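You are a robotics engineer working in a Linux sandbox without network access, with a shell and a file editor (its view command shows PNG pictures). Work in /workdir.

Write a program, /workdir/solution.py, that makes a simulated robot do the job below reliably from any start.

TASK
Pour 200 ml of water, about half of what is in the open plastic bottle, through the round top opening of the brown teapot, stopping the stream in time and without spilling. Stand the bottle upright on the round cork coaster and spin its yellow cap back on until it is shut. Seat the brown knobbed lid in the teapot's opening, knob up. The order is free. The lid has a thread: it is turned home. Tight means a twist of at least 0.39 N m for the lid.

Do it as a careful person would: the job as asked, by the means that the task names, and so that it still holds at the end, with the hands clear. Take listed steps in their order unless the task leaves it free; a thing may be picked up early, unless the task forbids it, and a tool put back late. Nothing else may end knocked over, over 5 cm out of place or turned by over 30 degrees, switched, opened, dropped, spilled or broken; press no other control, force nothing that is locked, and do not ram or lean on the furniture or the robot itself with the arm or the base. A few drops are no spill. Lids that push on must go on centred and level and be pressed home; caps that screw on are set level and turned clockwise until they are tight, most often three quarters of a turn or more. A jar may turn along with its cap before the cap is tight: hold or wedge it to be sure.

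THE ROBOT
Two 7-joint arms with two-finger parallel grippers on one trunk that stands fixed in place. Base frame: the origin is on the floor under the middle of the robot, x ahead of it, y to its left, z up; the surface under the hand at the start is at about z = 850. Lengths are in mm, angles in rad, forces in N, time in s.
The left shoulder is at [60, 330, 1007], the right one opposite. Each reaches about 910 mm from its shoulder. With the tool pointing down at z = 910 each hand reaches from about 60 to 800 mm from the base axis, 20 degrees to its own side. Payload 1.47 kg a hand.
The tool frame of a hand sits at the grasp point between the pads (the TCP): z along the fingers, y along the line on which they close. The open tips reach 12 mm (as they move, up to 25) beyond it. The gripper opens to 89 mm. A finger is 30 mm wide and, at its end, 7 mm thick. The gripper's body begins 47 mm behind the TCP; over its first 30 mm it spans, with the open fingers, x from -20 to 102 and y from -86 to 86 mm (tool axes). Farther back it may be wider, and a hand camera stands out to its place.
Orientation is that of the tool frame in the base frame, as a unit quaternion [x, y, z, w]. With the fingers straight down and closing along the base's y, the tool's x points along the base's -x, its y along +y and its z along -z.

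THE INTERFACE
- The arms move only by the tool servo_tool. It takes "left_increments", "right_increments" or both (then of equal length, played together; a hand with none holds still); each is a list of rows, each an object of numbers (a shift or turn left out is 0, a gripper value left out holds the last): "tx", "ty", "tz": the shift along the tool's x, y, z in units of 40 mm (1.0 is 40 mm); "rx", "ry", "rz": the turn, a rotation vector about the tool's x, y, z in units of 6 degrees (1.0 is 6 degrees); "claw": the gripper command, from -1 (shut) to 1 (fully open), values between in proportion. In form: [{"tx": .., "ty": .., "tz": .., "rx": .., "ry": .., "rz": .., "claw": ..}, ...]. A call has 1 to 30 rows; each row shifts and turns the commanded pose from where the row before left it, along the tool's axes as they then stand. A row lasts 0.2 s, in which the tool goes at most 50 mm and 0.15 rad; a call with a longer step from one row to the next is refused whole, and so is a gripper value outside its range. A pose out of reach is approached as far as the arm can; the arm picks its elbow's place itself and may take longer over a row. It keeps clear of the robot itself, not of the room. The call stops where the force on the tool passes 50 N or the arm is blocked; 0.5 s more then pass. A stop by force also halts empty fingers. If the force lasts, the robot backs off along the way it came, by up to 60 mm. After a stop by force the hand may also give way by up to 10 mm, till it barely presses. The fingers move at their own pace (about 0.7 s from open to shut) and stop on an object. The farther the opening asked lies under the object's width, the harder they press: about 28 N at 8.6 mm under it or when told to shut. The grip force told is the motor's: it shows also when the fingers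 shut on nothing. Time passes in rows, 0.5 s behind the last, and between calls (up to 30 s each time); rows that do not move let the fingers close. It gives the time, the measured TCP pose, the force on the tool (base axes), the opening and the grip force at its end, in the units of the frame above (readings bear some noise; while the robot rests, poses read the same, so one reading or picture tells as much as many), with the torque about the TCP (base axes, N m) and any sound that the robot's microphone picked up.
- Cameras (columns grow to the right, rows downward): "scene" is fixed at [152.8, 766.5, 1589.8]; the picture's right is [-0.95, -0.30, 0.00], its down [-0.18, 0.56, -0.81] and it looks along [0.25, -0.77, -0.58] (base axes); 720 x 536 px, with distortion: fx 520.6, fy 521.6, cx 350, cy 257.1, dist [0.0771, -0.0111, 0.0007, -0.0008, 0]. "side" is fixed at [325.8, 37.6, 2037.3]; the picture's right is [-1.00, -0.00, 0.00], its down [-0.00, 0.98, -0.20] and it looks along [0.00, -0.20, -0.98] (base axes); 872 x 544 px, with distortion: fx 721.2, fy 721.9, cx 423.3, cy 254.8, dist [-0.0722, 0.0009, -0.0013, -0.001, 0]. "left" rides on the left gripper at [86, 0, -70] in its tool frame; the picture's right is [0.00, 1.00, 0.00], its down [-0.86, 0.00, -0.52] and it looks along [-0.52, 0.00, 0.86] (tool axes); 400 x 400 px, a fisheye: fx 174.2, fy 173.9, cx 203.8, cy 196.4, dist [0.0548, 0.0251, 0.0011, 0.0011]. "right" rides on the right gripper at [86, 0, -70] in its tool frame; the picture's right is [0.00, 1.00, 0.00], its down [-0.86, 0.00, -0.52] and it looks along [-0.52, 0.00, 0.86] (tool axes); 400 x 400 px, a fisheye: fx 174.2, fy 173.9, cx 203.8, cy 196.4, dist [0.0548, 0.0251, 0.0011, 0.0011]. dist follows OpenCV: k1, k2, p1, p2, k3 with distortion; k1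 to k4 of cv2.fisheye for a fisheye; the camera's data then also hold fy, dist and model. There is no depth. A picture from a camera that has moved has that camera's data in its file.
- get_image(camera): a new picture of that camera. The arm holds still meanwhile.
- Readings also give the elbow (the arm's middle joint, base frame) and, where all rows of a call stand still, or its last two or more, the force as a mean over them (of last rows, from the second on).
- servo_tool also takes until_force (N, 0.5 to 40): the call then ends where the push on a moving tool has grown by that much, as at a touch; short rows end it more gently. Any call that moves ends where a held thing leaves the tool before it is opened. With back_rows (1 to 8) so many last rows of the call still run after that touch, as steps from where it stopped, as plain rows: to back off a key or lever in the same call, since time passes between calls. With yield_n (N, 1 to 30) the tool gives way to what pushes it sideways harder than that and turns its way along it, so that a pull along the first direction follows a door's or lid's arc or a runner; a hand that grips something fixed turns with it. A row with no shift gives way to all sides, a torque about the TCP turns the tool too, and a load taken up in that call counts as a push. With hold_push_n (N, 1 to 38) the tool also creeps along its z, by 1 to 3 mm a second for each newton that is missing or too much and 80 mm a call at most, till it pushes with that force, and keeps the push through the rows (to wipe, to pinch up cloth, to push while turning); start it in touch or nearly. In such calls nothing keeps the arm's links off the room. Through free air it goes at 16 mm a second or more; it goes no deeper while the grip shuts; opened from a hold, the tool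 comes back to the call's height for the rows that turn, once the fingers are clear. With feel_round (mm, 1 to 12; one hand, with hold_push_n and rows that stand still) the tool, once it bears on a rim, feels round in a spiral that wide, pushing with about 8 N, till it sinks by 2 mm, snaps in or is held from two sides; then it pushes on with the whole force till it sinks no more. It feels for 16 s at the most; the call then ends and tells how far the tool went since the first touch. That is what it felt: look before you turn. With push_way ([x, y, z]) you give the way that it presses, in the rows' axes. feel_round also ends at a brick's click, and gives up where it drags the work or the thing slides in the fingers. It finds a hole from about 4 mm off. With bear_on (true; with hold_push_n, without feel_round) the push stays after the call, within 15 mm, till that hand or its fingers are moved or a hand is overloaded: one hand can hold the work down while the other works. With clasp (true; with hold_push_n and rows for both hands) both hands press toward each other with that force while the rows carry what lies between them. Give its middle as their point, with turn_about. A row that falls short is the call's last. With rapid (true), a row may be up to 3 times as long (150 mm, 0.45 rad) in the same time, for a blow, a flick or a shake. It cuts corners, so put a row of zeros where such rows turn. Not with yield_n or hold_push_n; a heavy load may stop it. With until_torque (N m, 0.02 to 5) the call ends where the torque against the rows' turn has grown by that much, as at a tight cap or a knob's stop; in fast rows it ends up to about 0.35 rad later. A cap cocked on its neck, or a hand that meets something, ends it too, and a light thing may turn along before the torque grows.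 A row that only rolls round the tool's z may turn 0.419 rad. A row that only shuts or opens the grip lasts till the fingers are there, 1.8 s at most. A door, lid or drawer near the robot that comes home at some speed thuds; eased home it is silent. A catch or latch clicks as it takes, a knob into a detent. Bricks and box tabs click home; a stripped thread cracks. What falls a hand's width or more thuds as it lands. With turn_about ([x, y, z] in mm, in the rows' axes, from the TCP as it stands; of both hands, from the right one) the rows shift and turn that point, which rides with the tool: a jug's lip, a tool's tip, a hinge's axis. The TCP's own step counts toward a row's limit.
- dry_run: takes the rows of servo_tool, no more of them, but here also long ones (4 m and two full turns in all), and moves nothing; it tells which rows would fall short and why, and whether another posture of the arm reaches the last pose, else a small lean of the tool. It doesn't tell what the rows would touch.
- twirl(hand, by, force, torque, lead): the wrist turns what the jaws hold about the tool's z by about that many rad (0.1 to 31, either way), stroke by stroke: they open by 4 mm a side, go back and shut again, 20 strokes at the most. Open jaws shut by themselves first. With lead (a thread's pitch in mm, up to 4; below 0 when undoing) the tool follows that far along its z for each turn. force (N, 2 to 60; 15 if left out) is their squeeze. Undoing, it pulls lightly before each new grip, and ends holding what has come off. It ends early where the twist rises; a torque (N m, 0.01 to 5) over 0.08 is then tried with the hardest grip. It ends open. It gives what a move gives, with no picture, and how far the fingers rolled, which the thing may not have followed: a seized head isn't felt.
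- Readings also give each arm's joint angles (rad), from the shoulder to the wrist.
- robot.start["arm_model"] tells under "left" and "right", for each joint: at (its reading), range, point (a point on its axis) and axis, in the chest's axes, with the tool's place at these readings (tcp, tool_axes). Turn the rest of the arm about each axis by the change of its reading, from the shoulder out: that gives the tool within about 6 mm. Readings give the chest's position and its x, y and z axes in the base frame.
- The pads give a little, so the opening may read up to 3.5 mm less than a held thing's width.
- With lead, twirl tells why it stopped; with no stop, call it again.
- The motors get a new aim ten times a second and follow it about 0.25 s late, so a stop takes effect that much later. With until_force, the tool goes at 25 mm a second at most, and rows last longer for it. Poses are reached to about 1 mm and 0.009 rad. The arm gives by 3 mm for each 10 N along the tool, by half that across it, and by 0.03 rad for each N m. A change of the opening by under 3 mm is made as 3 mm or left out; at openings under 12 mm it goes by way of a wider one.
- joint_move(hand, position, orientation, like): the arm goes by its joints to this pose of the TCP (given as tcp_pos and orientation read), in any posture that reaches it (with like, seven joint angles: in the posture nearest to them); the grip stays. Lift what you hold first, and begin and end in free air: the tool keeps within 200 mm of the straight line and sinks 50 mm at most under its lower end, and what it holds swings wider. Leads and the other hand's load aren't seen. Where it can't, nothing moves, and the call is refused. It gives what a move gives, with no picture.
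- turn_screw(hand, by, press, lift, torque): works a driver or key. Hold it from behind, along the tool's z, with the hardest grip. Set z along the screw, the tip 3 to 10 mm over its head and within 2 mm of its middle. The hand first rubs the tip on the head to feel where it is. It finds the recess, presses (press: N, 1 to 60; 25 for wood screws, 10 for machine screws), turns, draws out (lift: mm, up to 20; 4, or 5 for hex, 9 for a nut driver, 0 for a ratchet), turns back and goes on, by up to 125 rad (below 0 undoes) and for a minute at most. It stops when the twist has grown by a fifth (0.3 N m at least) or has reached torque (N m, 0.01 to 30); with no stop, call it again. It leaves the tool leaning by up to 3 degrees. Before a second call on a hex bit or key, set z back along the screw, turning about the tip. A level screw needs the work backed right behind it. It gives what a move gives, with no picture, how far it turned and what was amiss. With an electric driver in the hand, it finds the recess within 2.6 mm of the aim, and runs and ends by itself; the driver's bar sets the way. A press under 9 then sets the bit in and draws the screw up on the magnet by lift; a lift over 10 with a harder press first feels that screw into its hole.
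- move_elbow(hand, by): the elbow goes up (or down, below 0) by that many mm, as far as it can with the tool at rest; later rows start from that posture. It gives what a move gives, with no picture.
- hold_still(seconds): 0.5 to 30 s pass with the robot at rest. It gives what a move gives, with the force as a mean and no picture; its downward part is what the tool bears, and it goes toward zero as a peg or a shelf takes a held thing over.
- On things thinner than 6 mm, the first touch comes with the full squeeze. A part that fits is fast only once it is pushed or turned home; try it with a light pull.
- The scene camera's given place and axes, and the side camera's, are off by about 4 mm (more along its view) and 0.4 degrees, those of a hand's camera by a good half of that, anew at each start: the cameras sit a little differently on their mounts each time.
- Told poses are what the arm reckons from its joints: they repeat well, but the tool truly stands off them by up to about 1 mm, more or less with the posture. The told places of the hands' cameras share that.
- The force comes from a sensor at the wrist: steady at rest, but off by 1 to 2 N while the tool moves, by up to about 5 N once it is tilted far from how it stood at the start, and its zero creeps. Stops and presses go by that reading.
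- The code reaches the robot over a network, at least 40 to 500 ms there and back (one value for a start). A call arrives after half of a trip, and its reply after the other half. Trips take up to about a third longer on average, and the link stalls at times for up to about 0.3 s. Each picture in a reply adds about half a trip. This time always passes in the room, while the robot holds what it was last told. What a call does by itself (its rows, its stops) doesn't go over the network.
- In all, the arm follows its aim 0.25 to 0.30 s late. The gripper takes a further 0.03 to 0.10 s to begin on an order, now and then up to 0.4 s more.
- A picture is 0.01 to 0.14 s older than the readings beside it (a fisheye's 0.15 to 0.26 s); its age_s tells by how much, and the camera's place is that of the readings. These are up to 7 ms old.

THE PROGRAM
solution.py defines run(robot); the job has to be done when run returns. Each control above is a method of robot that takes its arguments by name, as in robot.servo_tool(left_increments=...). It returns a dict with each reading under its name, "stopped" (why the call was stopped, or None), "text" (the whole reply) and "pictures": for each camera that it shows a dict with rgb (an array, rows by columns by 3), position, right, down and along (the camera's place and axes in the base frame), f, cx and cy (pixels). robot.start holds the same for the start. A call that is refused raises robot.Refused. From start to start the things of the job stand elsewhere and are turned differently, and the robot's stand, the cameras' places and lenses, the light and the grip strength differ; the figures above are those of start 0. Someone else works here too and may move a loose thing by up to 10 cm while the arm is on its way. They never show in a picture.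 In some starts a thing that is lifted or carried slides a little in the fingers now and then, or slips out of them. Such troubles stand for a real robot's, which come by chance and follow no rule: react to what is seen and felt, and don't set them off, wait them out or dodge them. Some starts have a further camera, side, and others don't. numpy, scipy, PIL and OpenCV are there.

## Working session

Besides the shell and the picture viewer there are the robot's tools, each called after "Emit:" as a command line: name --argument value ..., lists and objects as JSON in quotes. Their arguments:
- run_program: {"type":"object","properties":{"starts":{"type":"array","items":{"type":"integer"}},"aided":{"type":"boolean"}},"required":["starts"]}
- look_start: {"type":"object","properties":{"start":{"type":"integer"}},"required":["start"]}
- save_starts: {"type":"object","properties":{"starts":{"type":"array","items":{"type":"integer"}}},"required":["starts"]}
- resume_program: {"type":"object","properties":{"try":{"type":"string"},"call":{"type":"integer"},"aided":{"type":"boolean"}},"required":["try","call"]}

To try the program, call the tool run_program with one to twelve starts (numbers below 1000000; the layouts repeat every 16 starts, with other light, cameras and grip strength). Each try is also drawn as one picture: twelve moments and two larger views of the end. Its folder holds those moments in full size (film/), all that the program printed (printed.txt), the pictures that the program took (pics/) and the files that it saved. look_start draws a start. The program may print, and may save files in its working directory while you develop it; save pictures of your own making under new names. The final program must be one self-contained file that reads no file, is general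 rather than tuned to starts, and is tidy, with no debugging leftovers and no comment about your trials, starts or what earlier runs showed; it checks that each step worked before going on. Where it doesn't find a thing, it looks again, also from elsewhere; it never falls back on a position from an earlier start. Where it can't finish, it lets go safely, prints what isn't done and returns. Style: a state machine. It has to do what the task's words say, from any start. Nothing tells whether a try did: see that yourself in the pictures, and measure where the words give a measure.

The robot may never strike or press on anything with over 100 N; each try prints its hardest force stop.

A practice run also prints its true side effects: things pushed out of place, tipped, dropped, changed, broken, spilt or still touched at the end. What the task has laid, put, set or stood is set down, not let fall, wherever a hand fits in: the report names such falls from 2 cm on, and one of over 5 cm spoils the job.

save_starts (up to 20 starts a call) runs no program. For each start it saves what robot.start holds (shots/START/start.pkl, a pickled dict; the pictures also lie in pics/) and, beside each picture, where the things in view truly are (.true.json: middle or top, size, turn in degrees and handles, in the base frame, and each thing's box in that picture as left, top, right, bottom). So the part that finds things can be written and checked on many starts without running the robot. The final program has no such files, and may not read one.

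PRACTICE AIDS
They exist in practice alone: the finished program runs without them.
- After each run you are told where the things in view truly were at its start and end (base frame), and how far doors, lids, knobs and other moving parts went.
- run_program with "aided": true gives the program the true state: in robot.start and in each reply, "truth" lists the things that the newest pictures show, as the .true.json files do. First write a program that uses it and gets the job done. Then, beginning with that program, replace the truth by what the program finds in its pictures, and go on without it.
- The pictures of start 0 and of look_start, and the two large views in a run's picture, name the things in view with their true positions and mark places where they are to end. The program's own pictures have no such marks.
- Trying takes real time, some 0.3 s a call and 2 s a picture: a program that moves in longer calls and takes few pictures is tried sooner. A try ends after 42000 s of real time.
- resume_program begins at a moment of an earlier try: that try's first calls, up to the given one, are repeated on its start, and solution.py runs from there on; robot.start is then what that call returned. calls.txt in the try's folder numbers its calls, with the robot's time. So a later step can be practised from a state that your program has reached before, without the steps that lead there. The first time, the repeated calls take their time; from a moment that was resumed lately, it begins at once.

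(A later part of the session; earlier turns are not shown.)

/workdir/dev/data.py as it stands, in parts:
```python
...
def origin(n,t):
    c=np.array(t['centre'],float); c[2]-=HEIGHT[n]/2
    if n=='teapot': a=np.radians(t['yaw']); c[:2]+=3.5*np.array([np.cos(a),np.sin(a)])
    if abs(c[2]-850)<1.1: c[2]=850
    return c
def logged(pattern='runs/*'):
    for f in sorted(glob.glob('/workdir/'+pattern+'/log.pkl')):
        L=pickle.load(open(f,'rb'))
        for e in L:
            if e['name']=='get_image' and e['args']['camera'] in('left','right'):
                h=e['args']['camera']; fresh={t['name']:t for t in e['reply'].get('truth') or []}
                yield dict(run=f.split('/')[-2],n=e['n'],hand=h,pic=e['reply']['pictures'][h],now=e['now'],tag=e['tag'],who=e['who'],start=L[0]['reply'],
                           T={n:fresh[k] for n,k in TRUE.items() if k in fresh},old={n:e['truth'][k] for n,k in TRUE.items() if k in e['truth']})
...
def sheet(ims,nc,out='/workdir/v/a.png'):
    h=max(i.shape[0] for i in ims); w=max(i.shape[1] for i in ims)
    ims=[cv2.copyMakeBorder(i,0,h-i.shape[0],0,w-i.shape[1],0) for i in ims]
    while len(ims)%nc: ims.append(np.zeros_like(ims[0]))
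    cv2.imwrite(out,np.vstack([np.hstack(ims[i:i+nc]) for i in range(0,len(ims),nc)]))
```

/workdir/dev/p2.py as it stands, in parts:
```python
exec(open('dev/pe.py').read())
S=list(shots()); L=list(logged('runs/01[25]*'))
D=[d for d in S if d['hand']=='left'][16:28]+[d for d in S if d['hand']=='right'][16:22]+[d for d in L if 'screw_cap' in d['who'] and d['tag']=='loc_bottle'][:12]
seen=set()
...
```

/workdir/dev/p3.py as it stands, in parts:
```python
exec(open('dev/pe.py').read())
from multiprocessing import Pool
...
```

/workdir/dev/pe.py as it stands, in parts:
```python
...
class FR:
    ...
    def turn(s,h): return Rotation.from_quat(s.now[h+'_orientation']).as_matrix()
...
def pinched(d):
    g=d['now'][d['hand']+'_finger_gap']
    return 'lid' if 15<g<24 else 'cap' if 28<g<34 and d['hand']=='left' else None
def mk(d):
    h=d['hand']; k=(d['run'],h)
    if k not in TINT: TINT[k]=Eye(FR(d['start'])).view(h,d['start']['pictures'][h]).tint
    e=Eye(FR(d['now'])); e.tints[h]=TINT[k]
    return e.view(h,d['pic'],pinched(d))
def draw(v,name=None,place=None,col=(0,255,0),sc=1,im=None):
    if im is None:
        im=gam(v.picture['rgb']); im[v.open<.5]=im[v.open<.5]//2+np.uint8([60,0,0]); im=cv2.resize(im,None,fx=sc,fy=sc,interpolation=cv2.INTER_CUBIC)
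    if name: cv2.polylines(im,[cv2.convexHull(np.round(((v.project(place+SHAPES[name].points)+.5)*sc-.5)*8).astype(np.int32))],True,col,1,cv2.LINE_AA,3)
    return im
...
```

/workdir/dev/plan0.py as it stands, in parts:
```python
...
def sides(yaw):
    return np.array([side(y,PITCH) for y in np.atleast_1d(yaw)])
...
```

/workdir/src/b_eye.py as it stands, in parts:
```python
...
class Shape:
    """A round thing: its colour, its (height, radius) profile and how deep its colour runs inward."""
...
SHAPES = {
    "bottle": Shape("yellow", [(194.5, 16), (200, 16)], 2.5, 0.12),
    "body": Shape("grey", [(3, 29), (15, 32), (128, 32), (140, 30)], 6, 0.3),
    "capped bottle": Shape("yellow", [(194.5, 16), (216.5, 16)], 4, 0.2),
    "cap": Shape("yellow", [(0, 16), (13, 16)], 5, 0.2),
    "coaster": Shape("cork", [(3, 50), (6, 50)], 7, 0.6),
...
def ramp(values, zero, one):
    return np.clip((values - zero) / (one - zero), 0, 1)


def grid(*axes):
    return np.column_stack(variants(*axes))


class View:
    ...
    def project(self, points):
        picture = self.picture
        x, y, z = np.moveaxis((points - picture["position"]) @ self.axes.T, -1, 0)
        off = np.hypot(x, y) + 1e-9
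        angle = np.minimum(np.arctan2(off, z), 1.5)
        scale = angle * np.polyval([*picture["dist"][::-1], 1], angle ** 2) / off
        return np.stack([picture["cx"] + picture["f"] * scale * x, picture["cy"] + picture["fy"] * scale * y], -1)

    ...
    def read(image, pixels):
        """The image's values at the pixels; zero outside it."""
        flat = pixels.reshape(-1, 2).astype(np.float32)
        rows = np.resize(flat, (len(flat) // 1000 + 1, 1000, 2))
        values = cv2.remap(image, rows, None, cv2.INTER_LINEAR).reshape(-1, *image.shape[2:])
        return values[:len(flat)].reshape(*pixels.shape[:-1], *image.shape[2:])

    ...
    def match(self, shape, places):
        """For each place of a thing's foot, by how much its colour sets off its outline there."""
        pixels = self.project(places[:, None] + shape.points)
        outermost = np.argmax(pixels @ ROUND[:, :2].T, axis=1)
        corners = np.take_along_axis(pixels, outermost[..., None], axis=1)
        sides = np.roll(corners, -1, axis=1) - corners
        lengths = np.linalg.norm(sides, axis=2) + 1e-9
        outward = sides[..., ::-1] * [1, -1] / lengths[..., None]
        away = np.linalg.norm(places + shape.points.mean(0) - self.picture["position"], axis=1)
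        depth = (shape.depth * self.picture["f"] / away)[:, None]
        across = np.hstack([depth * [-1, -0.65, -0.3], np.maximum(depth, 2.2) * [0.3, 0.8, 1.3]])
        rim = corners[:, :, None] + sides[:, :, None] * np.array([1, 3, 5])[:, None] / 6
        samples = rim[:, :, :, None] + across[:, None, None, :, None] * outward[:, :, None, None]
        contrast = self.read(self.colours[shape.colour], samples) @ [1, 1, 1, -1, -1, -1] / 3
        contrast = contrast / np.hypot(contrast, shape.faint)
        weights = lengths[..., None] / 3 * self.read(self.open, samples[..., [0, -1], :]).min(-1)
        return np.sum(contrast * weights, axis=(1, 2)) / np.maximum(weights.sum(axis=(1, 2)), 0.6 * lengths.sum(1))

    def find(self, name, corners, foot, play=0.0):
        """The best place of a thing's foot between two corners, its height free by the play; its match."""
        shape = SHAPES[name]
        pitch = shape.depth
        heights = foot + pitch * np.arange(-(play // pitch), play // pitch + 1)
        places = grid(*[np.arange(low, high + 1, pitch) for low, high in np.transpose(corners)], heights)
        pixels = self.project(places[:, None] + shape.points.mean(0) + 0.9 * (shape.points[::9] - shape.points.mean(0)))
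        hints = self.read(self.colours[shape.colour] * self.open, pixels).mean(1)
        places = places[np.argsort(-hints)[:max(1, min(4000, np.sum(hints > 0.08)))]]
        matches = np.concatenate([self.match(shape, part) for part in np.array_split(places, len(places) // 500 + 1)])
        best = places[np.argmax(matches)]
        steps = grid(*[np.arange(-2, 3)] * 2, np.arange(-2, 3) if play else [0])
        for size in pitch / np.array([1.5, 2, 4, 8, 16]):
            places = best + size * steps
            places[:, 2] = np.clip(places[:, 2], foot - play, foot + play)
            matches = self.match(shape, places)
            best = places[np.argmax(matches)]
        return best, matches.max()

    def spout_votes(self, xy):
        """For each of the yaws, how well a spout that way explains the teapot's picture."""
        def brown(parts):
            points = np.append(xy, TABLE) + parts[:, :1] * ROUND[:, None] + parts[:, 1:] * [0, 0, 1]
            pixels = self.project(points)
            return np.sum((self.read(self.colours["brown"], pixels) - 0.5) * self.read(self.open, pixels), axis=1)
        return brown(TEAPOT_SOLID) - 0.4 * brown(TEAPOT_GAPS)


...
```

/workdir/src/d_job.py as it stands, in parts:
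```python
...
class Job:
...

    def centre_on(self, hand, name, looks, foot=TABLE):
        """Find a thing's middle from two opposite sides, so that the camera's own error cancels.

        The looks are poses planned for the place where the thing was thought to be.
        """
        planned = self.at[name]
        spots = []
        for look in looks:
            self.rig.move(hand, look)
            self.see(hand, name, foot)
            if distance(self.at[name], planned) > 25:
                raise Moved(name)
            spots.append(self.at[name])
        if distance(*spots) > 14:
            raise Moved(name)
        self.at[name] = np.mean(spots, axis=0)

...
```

View /workdir/v/a.png

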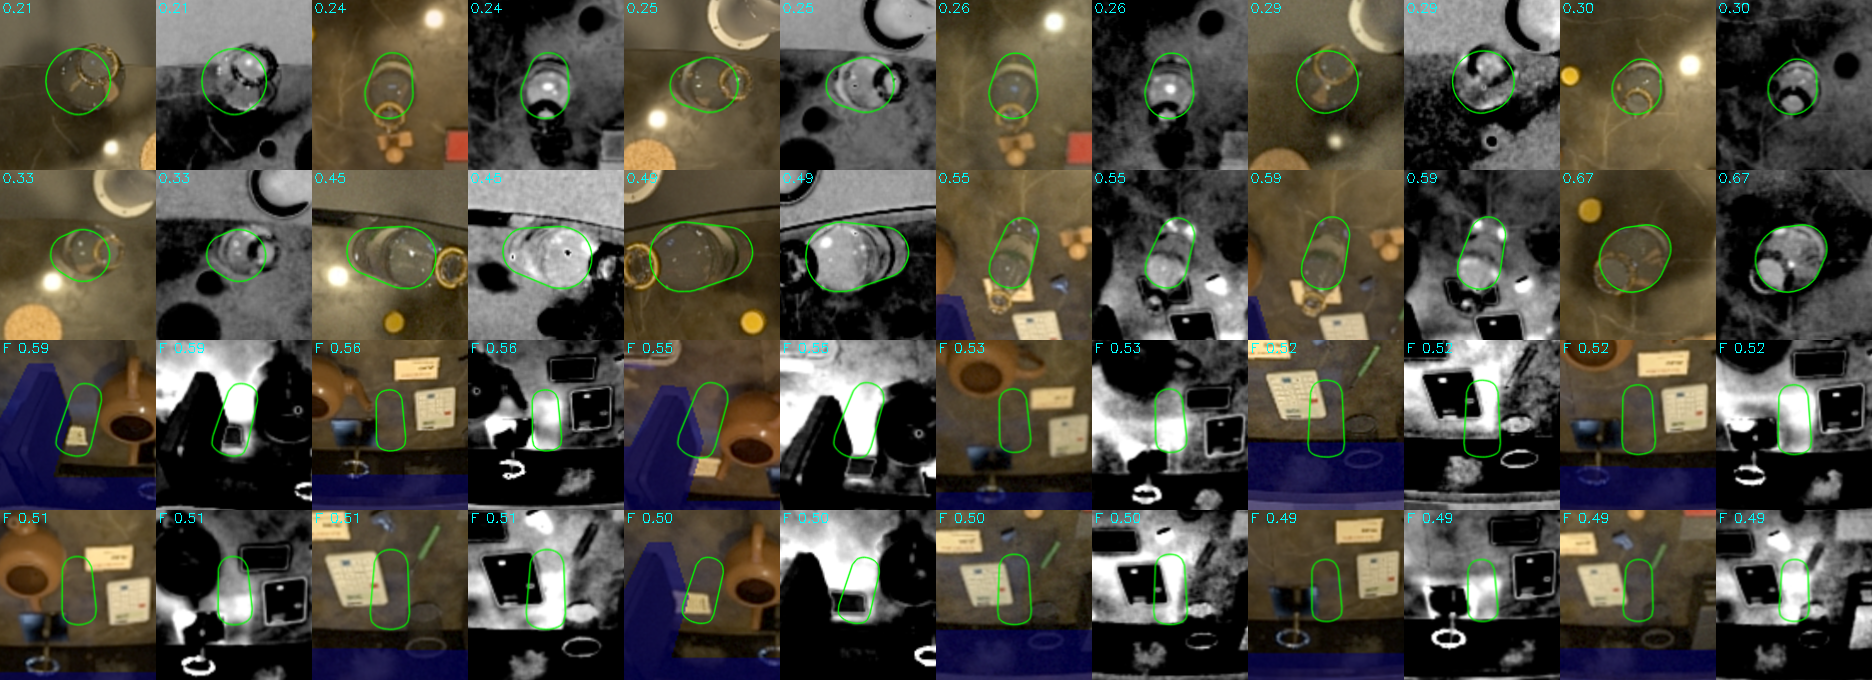

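```bash
cd /workdir && cat > dev/p6.py <<'E'
exec(open('dev/pe.py').read())
from scipy.optimize import minimize
cv2.setNumThreads(1)
L=list(logged('runs/01[25]*')); n=sys.argv[1]
prof={'teapot':[(2, 42), (16, 57), (35, 67), (55, 70), (78, 66), (98, 54), (119, 41.5)],'lid':[(0, 34), (10, 43), (13, 43), (38, 9)]}[n]
V=[]
for d in L:
    if n in d['T'] and d['T'][n]['centre'][2]<915 and not (n=='teapot' and d['old']['lid']['centre'][2]>970 and d['old']['lid']['centre'][2]<985):
        t=origin(n,d['T'][n]); r=np.linalg.norm(t+[0,0,40]-d['pic']['position'])
        if t[2]==850 and r<380 and not(n=='lid' and pinched(d)):
            v=mk(d)
            if v.read(v.open,v.project(t+SHAPES[n].points)).mean()>.6: V.append((v,t,d))
V=V[::max(1,len(V)//45)]; print(len(V)); prof=np.array(prof,float); S0=SHAPES[n]
steps=grid([-1.5,0,1.5],[-1.5,0,1.5],[0])
for it in range(3):
    P=[v.find(n,[t[:2]-8,t[:2]+8],850)[0] for v,t,d in V]
    def sc(pr): s=Shape(S0.colour,pr,S0.depth,S0.faint); return np.mean([v.match(s,p+steps).max() for (v,t,d),p in zip(V,P)])
    b=sc(prof)
    for i in range(len(prof)):
        for j in ((1,) if n=='teapot' else (0,1)):
            for dl in (2,-2,1,-1):
                q=prof.copy(); q[i,j]+=dl; s=sc(q)
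                if s>b+2e-4: b,prof=s,q
    SHAPES[n]=Shape(S0.colour,prof,S0.depth,S0.faint); print(round(b,3),prof.tolist())
ims=[]
for (v,t,d),p in list(zip(V,P))[::3][:12]: ims.append(cv2.resize(draw(v,n,p),None,fx=.8,fy=.8))
sheet(ims,6,'/workdir/v/%s.png'%n)
E
python3 dev/p6.py teapot & python3 dev/p6.py lid; wait
```

```text
46
0.81 [[0.0, 34.0], [11.0, 43.0], [12.0, 43.0], [38.0, 7.0]]
0.811 [[0.0, 34.0], [11.0, 43.0], [12.0, 43.0], [38.0, 7.0]]
0.811 [[0.0, 34.0], [11.0, 43.0], [12.0, 43.0], [38.0, 7.0]]
57
0.708 [[2.0, 42.0], [16.0, 57.0], [35.0, 70.0], [55.0, 73.0], [78.0, 68.0], [98.0, 57.0], [119.0, 41.5]]
0.72 [[2.0, 42.0], [16.0, 57.0], [35.0, 72.0], [55.0, 73.0], [78.0, 68.0], [98.0, 60.0], [119.0, 40.5]]
0.721 [[2.0, 42.0], [16.0, 57.0], [35.0, 72.0], [55.0, 73.0], [78.0, 68.0], [98.0, 60.0], [119.0, 40.5]]
```

View /workdir/v/teapot.png

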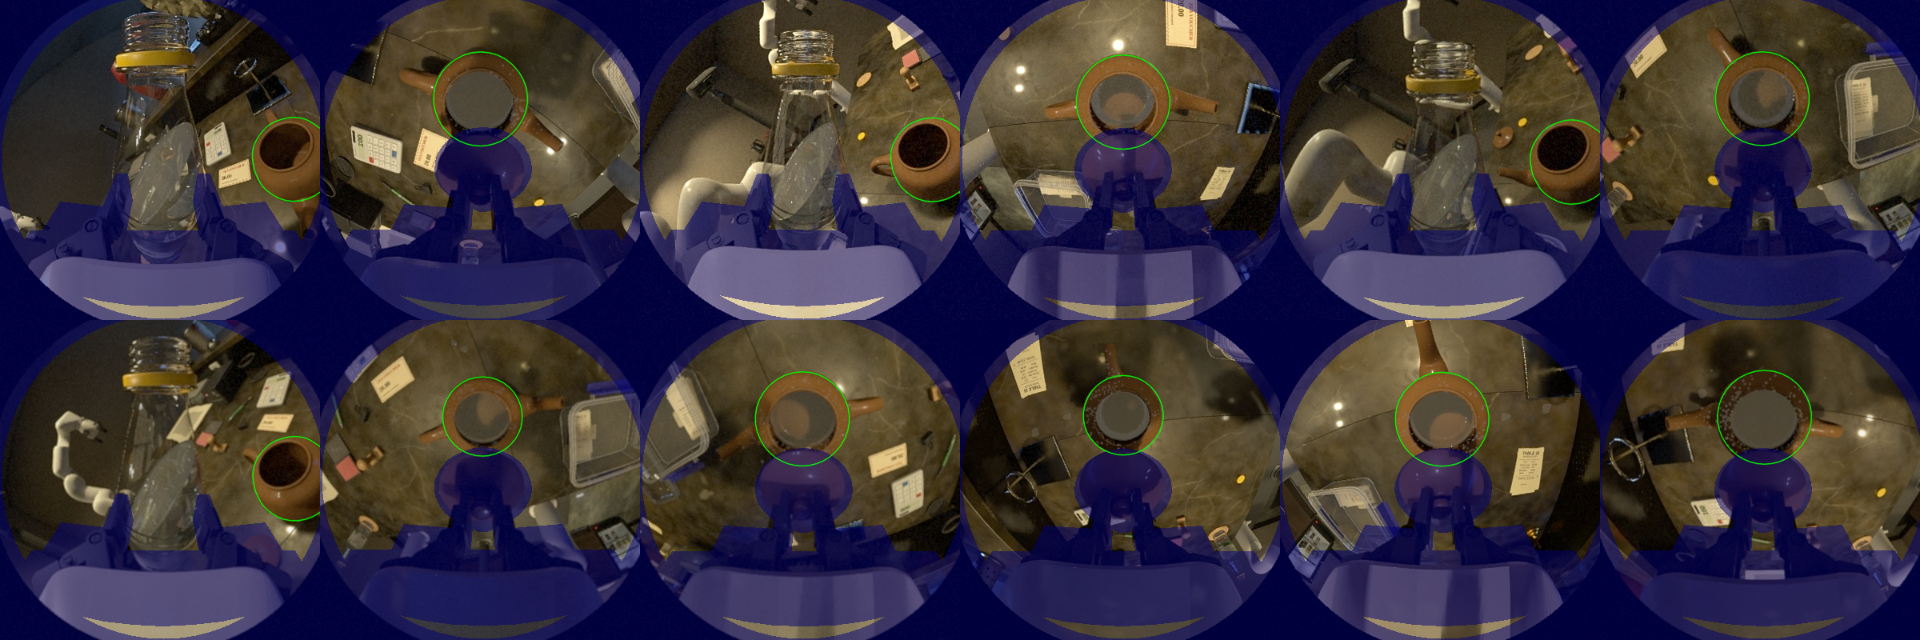

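```bash
cd /workdir && sed -i 's/(2, 42), (16, 57), (35, 67), (55, 70), (78, 66), (98, 54), (119, 41.5)/(2, 42), (16, 58), (35, 71), (55, 72), (78, 68), (98, 58), (119, 41.5)/; s/(0, 34), (10, 43), (13, 43), (38, 9)/(0, 34), (11.5, 43), (38, 8)/' src/b_eye.py && cat > dev/p7.py <<'E'
exec(open('dev/pe.py').read())
from multiprocessing import Pool
cv2.setNumThreads(1)
L=[d for d in logged('runs/01[2-9]*') if d['tag'].startswith('loc_') and d['tag'][4:] in d['T'] and (len(sys.argv)<2 or d['tag'][4:] in sys.argv[1:])]
def job(i):
    d=L[i]; n=d['tag'][4:]; v=mk(d); t=origin(n,d['T'][n]); foot=856 if t[2]>853 else 850
    p,m=v.find(n,[t[:2]-110,t[:2]+110],foot,5 if n=='bottle' and 'grasp' in d['who'] else 0)
    return np.r_[p[:2]-t[:2],p[2]-foot,m]
with Pool(2) as P: R=P.map(job,range(len(L)))
G={}; last=None; k=0
for d,r in zip(L,R):
    key=d['who'].replace('MAIN/','').replace('/see/locate','')+':'+d['tag'][4:]; k=k+1 if (d['run'],key)==last else 0; last=(d['run'],key)
    a=FR(d['now']).turn(d['hand'])[:,1]; a=np.array([a[0],a[1]]); a/=np.linalg.norm(a)
    if 'centre_on' in key:
        if k%2: G.setdefault(key+' PAIR',[]).append((np.r_[(r[:2]+prev[:2])/2,0,min(r[3],prev[3])],d))
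        prev=r
    key=key.replace('take_bottle/','').replace('steady_bottle/','')
    G.setdefault(key+(' %d'%k if 'grasp' in key or 'pour' in key else ''),[]).append((np.r_[r[:2]@a,r[:2]@[-a[1],a[0]],r[2:]],d))
for key,g in G.items():
    A=np.array([x for x,_ in g]); e=np.hypot(A[:,0],A[:,1]); w=g[np.argmax(e)][1]
    print('%-48s n%2d mean %s sd %s  |e| %s match %s worst %s %d'%(key,len(A),A[:,:3].mean(0).round(1),A[:,:3].std(0).round(1),np.percentile(e,[50,90,100]).round(1),np.percentile(A[:,3],[0,50]).round(2),w['run'],w['n']))
E
python3 dev/p7.py
```

```text
grasp_bottle:bottle 0                            n21 mean [-1.7  1.1  1.6] sd [2.5 2.9 4. ]  |e| [2.7 7.  7.9] match [0.43 0.65] worst 012_start0 172
grasp_bottle:bottle 1                            n21 mean [-0.4  1.4  3.9] sd [1.5 4.2 1.9]  |e| [ 3.   5.  12.2] match [0.61 0.75] worst 015_start5 124
grasp_bottle:bottle 2                            n21 mean [-2.7 49.9  3.7] sd [ 6.5 52.1  1.8]  |e| [ 39.6 123.7 154.2] match [0.55 0.85] worst 015_start5 8
grasp_bottle:bottle 3                            n21 mean [-1.5 19.2  3.6] sd [ 4.  26.   1.8]  |e| [13.9 59.3 90.2] match [0.53 0.85] worst 014_start8 10
grasp_bottle:bottle 4                            n21 mean [-0.   7.   3.8] sd [2.3 9.4 1.7]  |e| [ 7.5 16.4 31.8] match [0.7  0.89] worst 015_start8 137
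pour:teapot 0                                    n 8 mean [1.6 5.8 0. ] sd [2.8 1.6 0. ]  |e| [7.  7.7 7.8] match [0.66 0.73] worst 012_start5 23
pour:teapot 1                                    n 8 mean [0.4 2.1 0. ] sd [1.8 3.1 0. ]  |e| [3.5 5.4 8.1] match [0.31 0.39] worst 012_start5 27
stand_bottle:coaster                             n36 mean [-1.8  3.2  0. ] sd [2.5 2.6 0. ]  |e| [4.6 7.  8.5] match [0.54 0.82] worst 015_start8 24
stand_bottle:bottle                              n12 mean [-7.5 75.8  0. ] sd [21.4 47.3  0. ]  |e| [ 98.8 125.3 130.5] match [-0.09  0.48] worst 012_start4 123
take_lid/pinch:lid                               n28 mean [-1.5  3.2  0. ] sd [1.5 2.1 0. ]  |e| [4.1 5.6 8.3] match [0.8  0.83] worst 012_start6 129
take_lid/pinch/centre_on:lid                     n28 mean [-1.   3.3  0. ] sd [1.1 1.7 0. ]  |e| [3.8 5.6 5.6] match [0.82 0.84] worst 012_start5 121
take_lid/pinch/centre_on:lid PAIR                n14 mean [ 0.2 -0.3  0. ] sd [0.4 0.4 0. ]  |e| [0.5 1.  1. ] match [0.82 0.83] worst 012_start4 142
seat_lid/hold_over/centre_on:teapot              n16 mean [-1.   0.3  0. ] sd [1.5 2.2 0. ]  |e| [2.8 3.9 4.5] match [0.61 0.71] worst 012_start0 138
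seat_lid/hold_over/centre_on:teapot PAIR         n 8 mean [-0.1 -0.3  0. ] sd [0.9 0.6 0. ]  |e| [0.9 1.6 1.8] match [0.61 0.69] worst 012_start2 142
take_cap/pinch:cap                               n20 mean [0.4 2.5 0. ] sd [2.1 2.2 0. ]  |e| [2.6 6.7 7.8] match [0.39 0.73] worst 012_start4 170
take_cap/pinch/centre_on:cap                     n20 mean [0.1 1.6 0. ] sd [1.2 1.3 0. ]  |e| [1.7 3.4 5.4] match [0.78 0.88] worst 012_start7 167
take_cap/pinch/centre_on:cap PAIR                n10 mean [-0.4  0.2  0. ] sd [0.6 0.4 0. ]  |e| [0.7 1.2 1.2] match [0.78 0.81] worst 012_start5 155
screw_cap/hold_over/centre_on:bottle             n12 mean [ 6.6 -3.9  0. ] sd [20.9 20.3  0. ]  |e| [  2.1   4.9 104. ] match [0.29 0.5 ] worst 012_start2 194
screw_cap/hold_over/centre_on:bottle PAIR        n 6 mean [ 6.5 -5.9  0. ] sd [14.2 13.   0. ]  |e| [ 0.4 26.4 51.8] match [0.29 0.48] worst 012_start2 194
hold_over/centre_on:teapot                       n 8 mean [-0.5 -0.3  0. ] sd [0.9 1.6 0. ]  |e| [1.8 2.6 2.8] match [0.74 0.76] worst 014_start8 53
hold_over/centre_on:teapot PAIR                  n 4 mean [-0.4 -0.4  0. ] sd [0.2 0.8 0. ]  |e| [0.7 1.3 1.5] match [0.74 0.75] worst 014_start8 53
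hold_over/centre_on:bottle                       n 4 mean [-0.3  1.9  0. ] sd [0.3 1.1 0. ]  |e| [2.1 3.  3.3] match [0.53 0.59] worst 015_start8 144
hold_over/centre_on:bottle PAIR                  n 2 mean [-0.6  0.3  0. ] sd [0.3 0.2 0. ]  |e| [0.7 0.8 0.9] match [0.53 0.56] worst 015_start5 139
```

```bash
cd /workdir && python3 - <<'E'
s=open('src/b_eye.py').read()
s=s.replace('''        lengths = np.linalg.norm(sides, axis=2) + 1e-9
        outward = sides[..., ::-1] * [1, -1] / lengths[..., None]
''','''        outward = sides[..., ::-1] * [1, -1] / (np.linalg.norm(sides, axis=2, keepdims=True) + 1e-9)
        lengths = np.linalg.norm(sides / (np.ptp(corners, axis=1, keepdims=True) + 1e-9), axis=2) + 1e-9
''')
open('src/b_eye.py','w').write(s)
s=open('dev/p7.py').read()
s=s.replace("5 if n=='bottle' and 'grasp' in d['who'] else 0","7.5 if n=='bottle' and 'hold_over' not in d['who'] else 0")
open('dev/p7.py','w').write(s)
E
python3 dev/p7.py bottle
cat > dev/p8.py <<'E'
exec(open('dev/pe.py').read())
L=[d for d in logged('runs/012_start[1457]') if d['tag']=='loc_bottle' and 'take_bottle' in d['who']]; ims=[]
for d in L[:20]:
    v=mk(d); t=origin('bottle',d['T']['bottle']); p,m=v.find('bottle',[t[:2]-110,t[:2]+110],850,7.5); u=v.project(t+[0,0,197]); sc=3.5 if d['pic']['position'][2]>1100 else 2
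    for im in (None,cv2.resize(cv2.cvtColor((255*v.colours['yellow']**.6).astype(np.uint8),cv2.COLOR_GRAY2BGR),None,fx=sc,fy=sc)):
        im=draw(v,'bottle',p,sc=sc,im=im); im=draw(v,'bottle',t,(0,0,255),sc=sc,im=im); ims.append(cv2.getRectSubPix(im,(190,130),(float(u[0]*sc),float(u[1]*sc))))
sheet(ims,10)
E
python3 dev/p8.py
```

```text
grasp_bottle:bottle 0                            n21 mean [-1.7  0.2  2.8] sd [2.5 3.8 5.6]  |e| [3.8 8.  8.2] match [0.43 0.66] worst 012_start8 4
grasp_bottle:bottle 1                            n21 mean [-0.4 -1.4  5.7] sd [1.4 5.  2.7]  |e| [ 4.3  8.5 11.3] match [0.63 0.76] worst 012_start5 169
grasp_bottle:bottle 2                            n21 mean [-1.5 13.9  4.8] sd [ 3.1 24.2  1.8]  |e| [  8.6  14.1 117.4] match [0.79 0.86] worst 012_start4 8
grasp_bottle:bottle 3                            n21 mean [-0.8  6.8  4.5] sd [1.5 6.  2.1]  |e| [ 7.2 10.9 26.3] match [0.79 0.88] worst 012_start1 10
grasp_bottle:bottle 4                            n21 mean [-0.4  6.   4.4] sd [2.1 6.6 2.2]  |e| [ 5.7 10.6 25.5] match [0.62 0.91] worst 015_start5 130
stand_bottle:bottle                              n12 mean [-0.2 19.3  4.2] sd [ 1.9 36.3  1.9]  |e| [  8.4  15.7 139. ] match [0.73 0.87] worst 012_start6 118
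screw_cap/hold_over/centre_on:bottle             n12 mean [ 6.6 -3.9  0. ] sd [20.9 20.3  0. ]  |e| [  2.1   4.9 104. ] match [0.29 0.5 ] worst 012_start2 194
screw_cap/hold_over/centre_on:bottle PAIR        n 6 mean [ 6.5 -5.9  0. ] sd [14.2 13.   0. ]  |e| [ 0.4 26.4 51.8] match [0.29 0.48] worst 012_start2 194
hold_over/centre_on:bottle                       n 4 mean [-0.3  1.9  0. ] sd [0.3 1.1 0. ]  |e| [2.1 3.  3.3] match [0.53 0.59] worst 015_start8 144
hold_over/centre_on:bottle PAIR                  n 2 mean [-0.6  0.3  0. ] sd [0.3 0.2 0. ]  |e| [0.7 0.8 0.9] match [0.53 0.56] worst 015_start5 139
```

View /workdir/v/a.png

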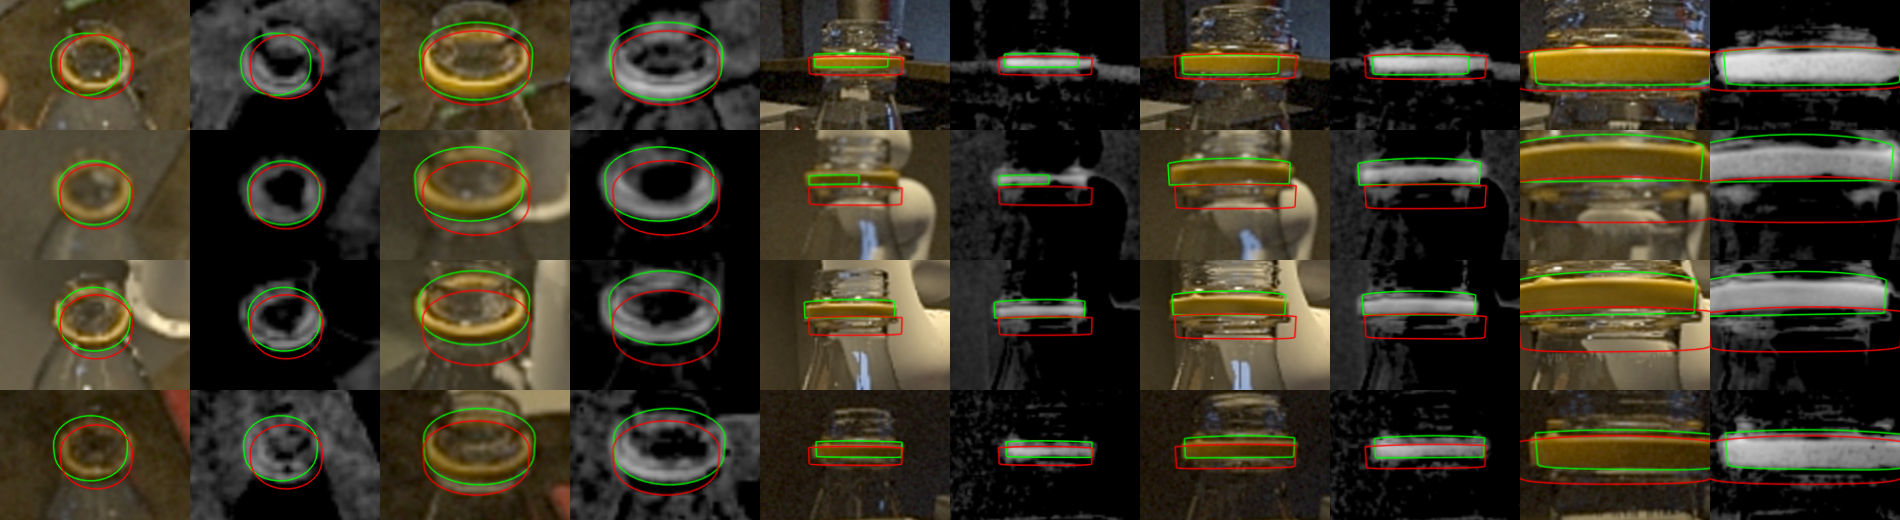

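```bash
cd /workdir && python3 - <<'E'
s=open('src/b_eye.py').read()
old=s[s.index("    def find(self"):s.index("    def spout_votes")]
new='''    def scan(self, shape, places):
        """As match, for many places: those without a trace of the thing's colour count as zero."""
        middle = shape.points.mean(0)
        pixels = self.project(places[:, None] + middle + 0.9 * (shape.points[::7] - middle))
        traces = self.read(self.colours[shape.colour] * self.open, pixels).mean(1)
        likely = np.argsort(-traces)[:6000]
        matches = np.zeros(len(places))
        for part in np.array_split(likely, len(likely) // 500 + 1):
            matches[part] = self.match(shape, places[part])
        return matches

    def find(self, name, near, reach, foot, play=0.0):
        """The best place of a thing's foot within the reach, its height free by the play; its match."""
        shape = SHAPES[name]
        centre, limits = np.append(near, foot), np.array([reach, reach, play])
        places = centre + shape.depth * grid(*[np.arange(-count, count + 1) for count in limits // shape.depth])
        matches = self.scan(shape, places)
        steps = grid([-1, 0, 1], [-1, 0, 1], [-1, 0, 1] if play else [0])
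        for size, keep in zip(shape.depth / np.array([2, 2, 4, 4, 8, 16]), (30, 12, 8, 6, 4, 2)):
            places = places[np.argsort(-matches)[:keep], None] + size * steps
            places = np.unique(np.clip(places, centre - limits, centre + limits).reshape(-1, 3).round(3), axis=0)
            matches = self.match(shape, places)
        return places[np.argmax(matches)], matches.max()

'''
s=s.replace(old,new).replace("[(194.5, 16), (200, 16)], 2.5, 0.12","[(199.3, 15.6), (203.7, 15.6)], 2.5, 0.2").replace("[(194.5, 16), (216.5, 16)]","[(199.3, 16), (216.5, 16)]")
open('src/b_eye.py','w').write(s)
s=open('dev/p7.py').read()
s=s.replace("[t[:2]-110,t[:2]+110],foot,7.5","t[:2]+[3.3,-4.1],110,foot,5")
open('dev/p7.py','w').write(s)
E
time python3 dev/p7.py bottle
```

```text
grasp_bottle:bottle 0                            n21 mean [-1.7 -3.7  3. ] sd [2.3 2.8 3.2]  |e| [ 4.2  7.8 10. ] match [0.29 0.49] worst 012_start0 4
grasp_bottle:bottle 1                            n21 mean [-0.4 -5.8  4.2] sd [1.4 3.8 1.9]  |e| [ 6.8 10.4 11.5] match [0.51 0.63] worst 012_start0 6
grasp_bottle:bottle 2                            n21 mean [-0.6  3.4  0.3] sd [1.4 5.6 1.8]  |e| [ 7.   9.5 12.4] match [0.69 0.78] worst 012_start7 8
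grasp_bottle:bottle 3                            n21 mean [-0.5  2.6  0.4] sd [1.3 3.4 2. ]  |e| [3.3 7.4 8.1] match [0.75 0.82] worst 012_start5 173
grasp_bottle:bottle 4                            n21 mean [-0.1  2.2  0.1] sd [1.4 3.1 2.2]  |e| [3.8 5.4 6.4] match [0.83 0.87] worst 015_start5 130
stand_bottle:bottle                              n12 mean [-0.4  1.7  0.7] sd [1.6 4.5 1.7]  |e| [ 2.7  4.5 15.1] match [0.66 0.78] worst 012_start5 112
screw_cap/hold_over/centre_on:bottle             n12 mean [1.2 3.9 0. ] sd [2.8 1.1 0. ]  |e| [ 4.   6.5 10.9] match [0.2  0.38] worst 012_start2 194
screw_cap/hold_over/centre_on:bottle PAIR        n 6 mean [1.  0.1 0. ] sd [1.9 0.5 0. ]  |e| [0.5 2.9 5.2] match [0.2  0.36] worst 012_start2 194
hold_over/centre_on:bottle                       n 4 mean [-0.4  3.7  0. ] sd [0.4 1.1 0. ]  |e| [3.8 4.8 5.2] match [0.41 0.46] worst 015_start8 144
hold_over/centre_on:bottle PAIR                  n 2 mean [-0.6  0.3  0. ] sd [0.2 0.3 0. ]  |e| [0.8 0.8 0.8] match [0.41 0.44] worst 015_start5 139
real	0m19.089s
user	0m36.050s
sys	0m0.701s
```

```bash
cd /workdir && cat > dev/p9.py <<'E'
exec(open('dev/pe.py').read())
from multiprocessing import Pool
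cv2.setNumThreads(1)
L=[d for d in logged('runs/01[2-9]*') if d['tag']=='loc_bottle' and 'bottle' in d['T']]
top=[d for d in L if 'hold_over' in d['who']]; obl=[d for d in L if 'grasp' in d['who'] and d['pic']['position'][2]>1100]
def variant(a):
    kind,blur,faint,depth,r=a; SHAPES['bottle']=Shape('yellow',[(199.3,r),(203.7,r)],depth,faint); out=[]
    for G in (top,obl):
        E=[]
        for d in G:
            v=mk(d); t=origin('bottle',d['T']['bottle']); foot=856 if t[2]>853 else 850
            R,Gr,B=np.moveaxis(np.log(cv2.GaussianBlur(d['pic']['rgb'].astype(np.float32),(0,0),blur)+6)-v.tint,2,0); redness=R-Gr-.25*(Gr-B)
            if kind=='log': y=ramp(Gr-B,-.4,1.6)*ramp(redness,.2,.1)
            if kind=='log2': y=ramp((R+Gr)/2-B+.15*np.clip(Gr,-2,.6),-.4,1.6)*ramp(redness,.2,.1)
            if kind=='glow': y=ramp(np.exp((R+Gr)/4)-np.exp(B/2),-.1,1.2)*ramp(redness,.17,.07)
            if kind=='glow2': y=ramp(np.exp(Gr/2)-np.exp(B/2),-.15,1.)*ramp(redness,.2,.1)
            v.colours['yellow']=y.astype(np.float32); p,m=v.find('bottle',t[:2]+[3.3,-4.1],60,foot); E.append([*(p-t)[:2],m])
        E=np.array(E); e=np.hypot(*E[:,:2].T); s='|e| %s m %s'%(np.percentile(e,[50,90,100]).round(1),np.percentile(E[:,2],[0,50]).round(2))
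        if G is top: s+=' pair %s'%np.sort(np.hypot(*((E[::2]+E[1::2])/2)[:,:2].T)).round(1)[-4:]
        out.append(s)
    return a,out
V=[(k,.5,f,dp,r) for k in ('glow','glow2','log','log2') for f,dp,r in ((.2,2.5,15.6),(.2,2.5,16.3),(.1,3,16.3))]
with Pool(2) as P:
    for a,o in P.imap(variant,V): print(a,*o,sep='   ')
E
python3 dev/p9.py
```

```text
('glow', 0.5, 0.2, 2.5, 15.6)   |e| [ 3.9  6.  11. ] m [0.21 0.44] pair [0.6 0.7 0.8 5.3]   |e| [ 2.8  5.2 10.2] m [0.27 0.54]
('glow', 0.5, 0.2, 2.5, 16.3)   |e| [ 3.3  5.3 10.3] m [0.2  0.41] pair [0.7 0.7 0.8 5.1]   |e| [2.3 4.4 8.7] m [0.33 0.55]
('glow', 0.5, 0.1, 3, 16.3)   |e| [ 3.8  5.9 10.3] m [0.34 0.62] pair [0.7 0.7 1.1 5. ]   |e| [2.4 4.9 9.6] m [0.44 0.76]
('glow2', 0.5, 0.2, 2.5, 15.6)   |e| [ 3.9  5.9 11.5] m [0.23 0.44] pair [0.7 0.8 1.  5.5]   |e| [ 2.8  5.2 10.2] m [0.28 0.57]
('glow2', 0.5, 0.2, 2.5, 16.3)   |e| [ 3.4  5.3 10.9] m [0.22 0.42] pair [0.7 0.9 1.  5.4]   |e| [2.4 4.4 8.9] m [0.34 0.59]
('glow2', 0.5, 0.1, 3, 16.3)   |e| [ 3.9  5.9 10.7] m [0.36 0.63] pair [0.6 0.8 1.2 5.2]   |e| [2.4 5.  9.6] m [0.45 0.79]
('log', 0.5, 0.2, 2.5, 15.6)   |e| [ 3.9  6.  11.1] m [0.24 0.46] pair [0.6 0.7 0.8 5.3]   |e| [ 2.6  5.6 10.4] m [0.3  0.57]
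('log', 0.5, 0.2, 2.5, 16.3)   |e| [ 3.3  5.2 10.3] m [0.24 0.46] pair [0.5 0.8 0.9 5.1]   |e| [2.4 5.  9.6] m [0.36 0.59]
('log', 0.5, 0.1, 3, 16.3)   |e| [ 3.8  5.8 10.7] m [0.37 0.65] pair [0.6 0.6 1.2 5.1]   |e| [ 2.9  5.6 74.1] m [0.46 0.8 ]
('log2', 0.5, 0.2, 2.5, 15.6)   |e| [ 3.8  5.9 10.7] m [0.26 0.55] pair [0.5 0.7 0.8 5.2]   |e| [ 2.4  5.2 10.1] m [0.39 0.65]
('log2', 0.5, 0.2, 2.5, 16.3)   |e| [3.1 4.3 5.9] m [0.3  0.53] pair [0.6 0.8 0.9 0.9]   |e| [2.4 5.  9. ] m [0.44 0.68]
('log2', 0.5, 0.1, 3, 16.3)   |e| [3.6 4.7 6.4] m [0.44 0.74] pair [0.7 0.8 1.1 1.1]   |e| [2.5 4.9 9.8] m [0.55 0.87]
```

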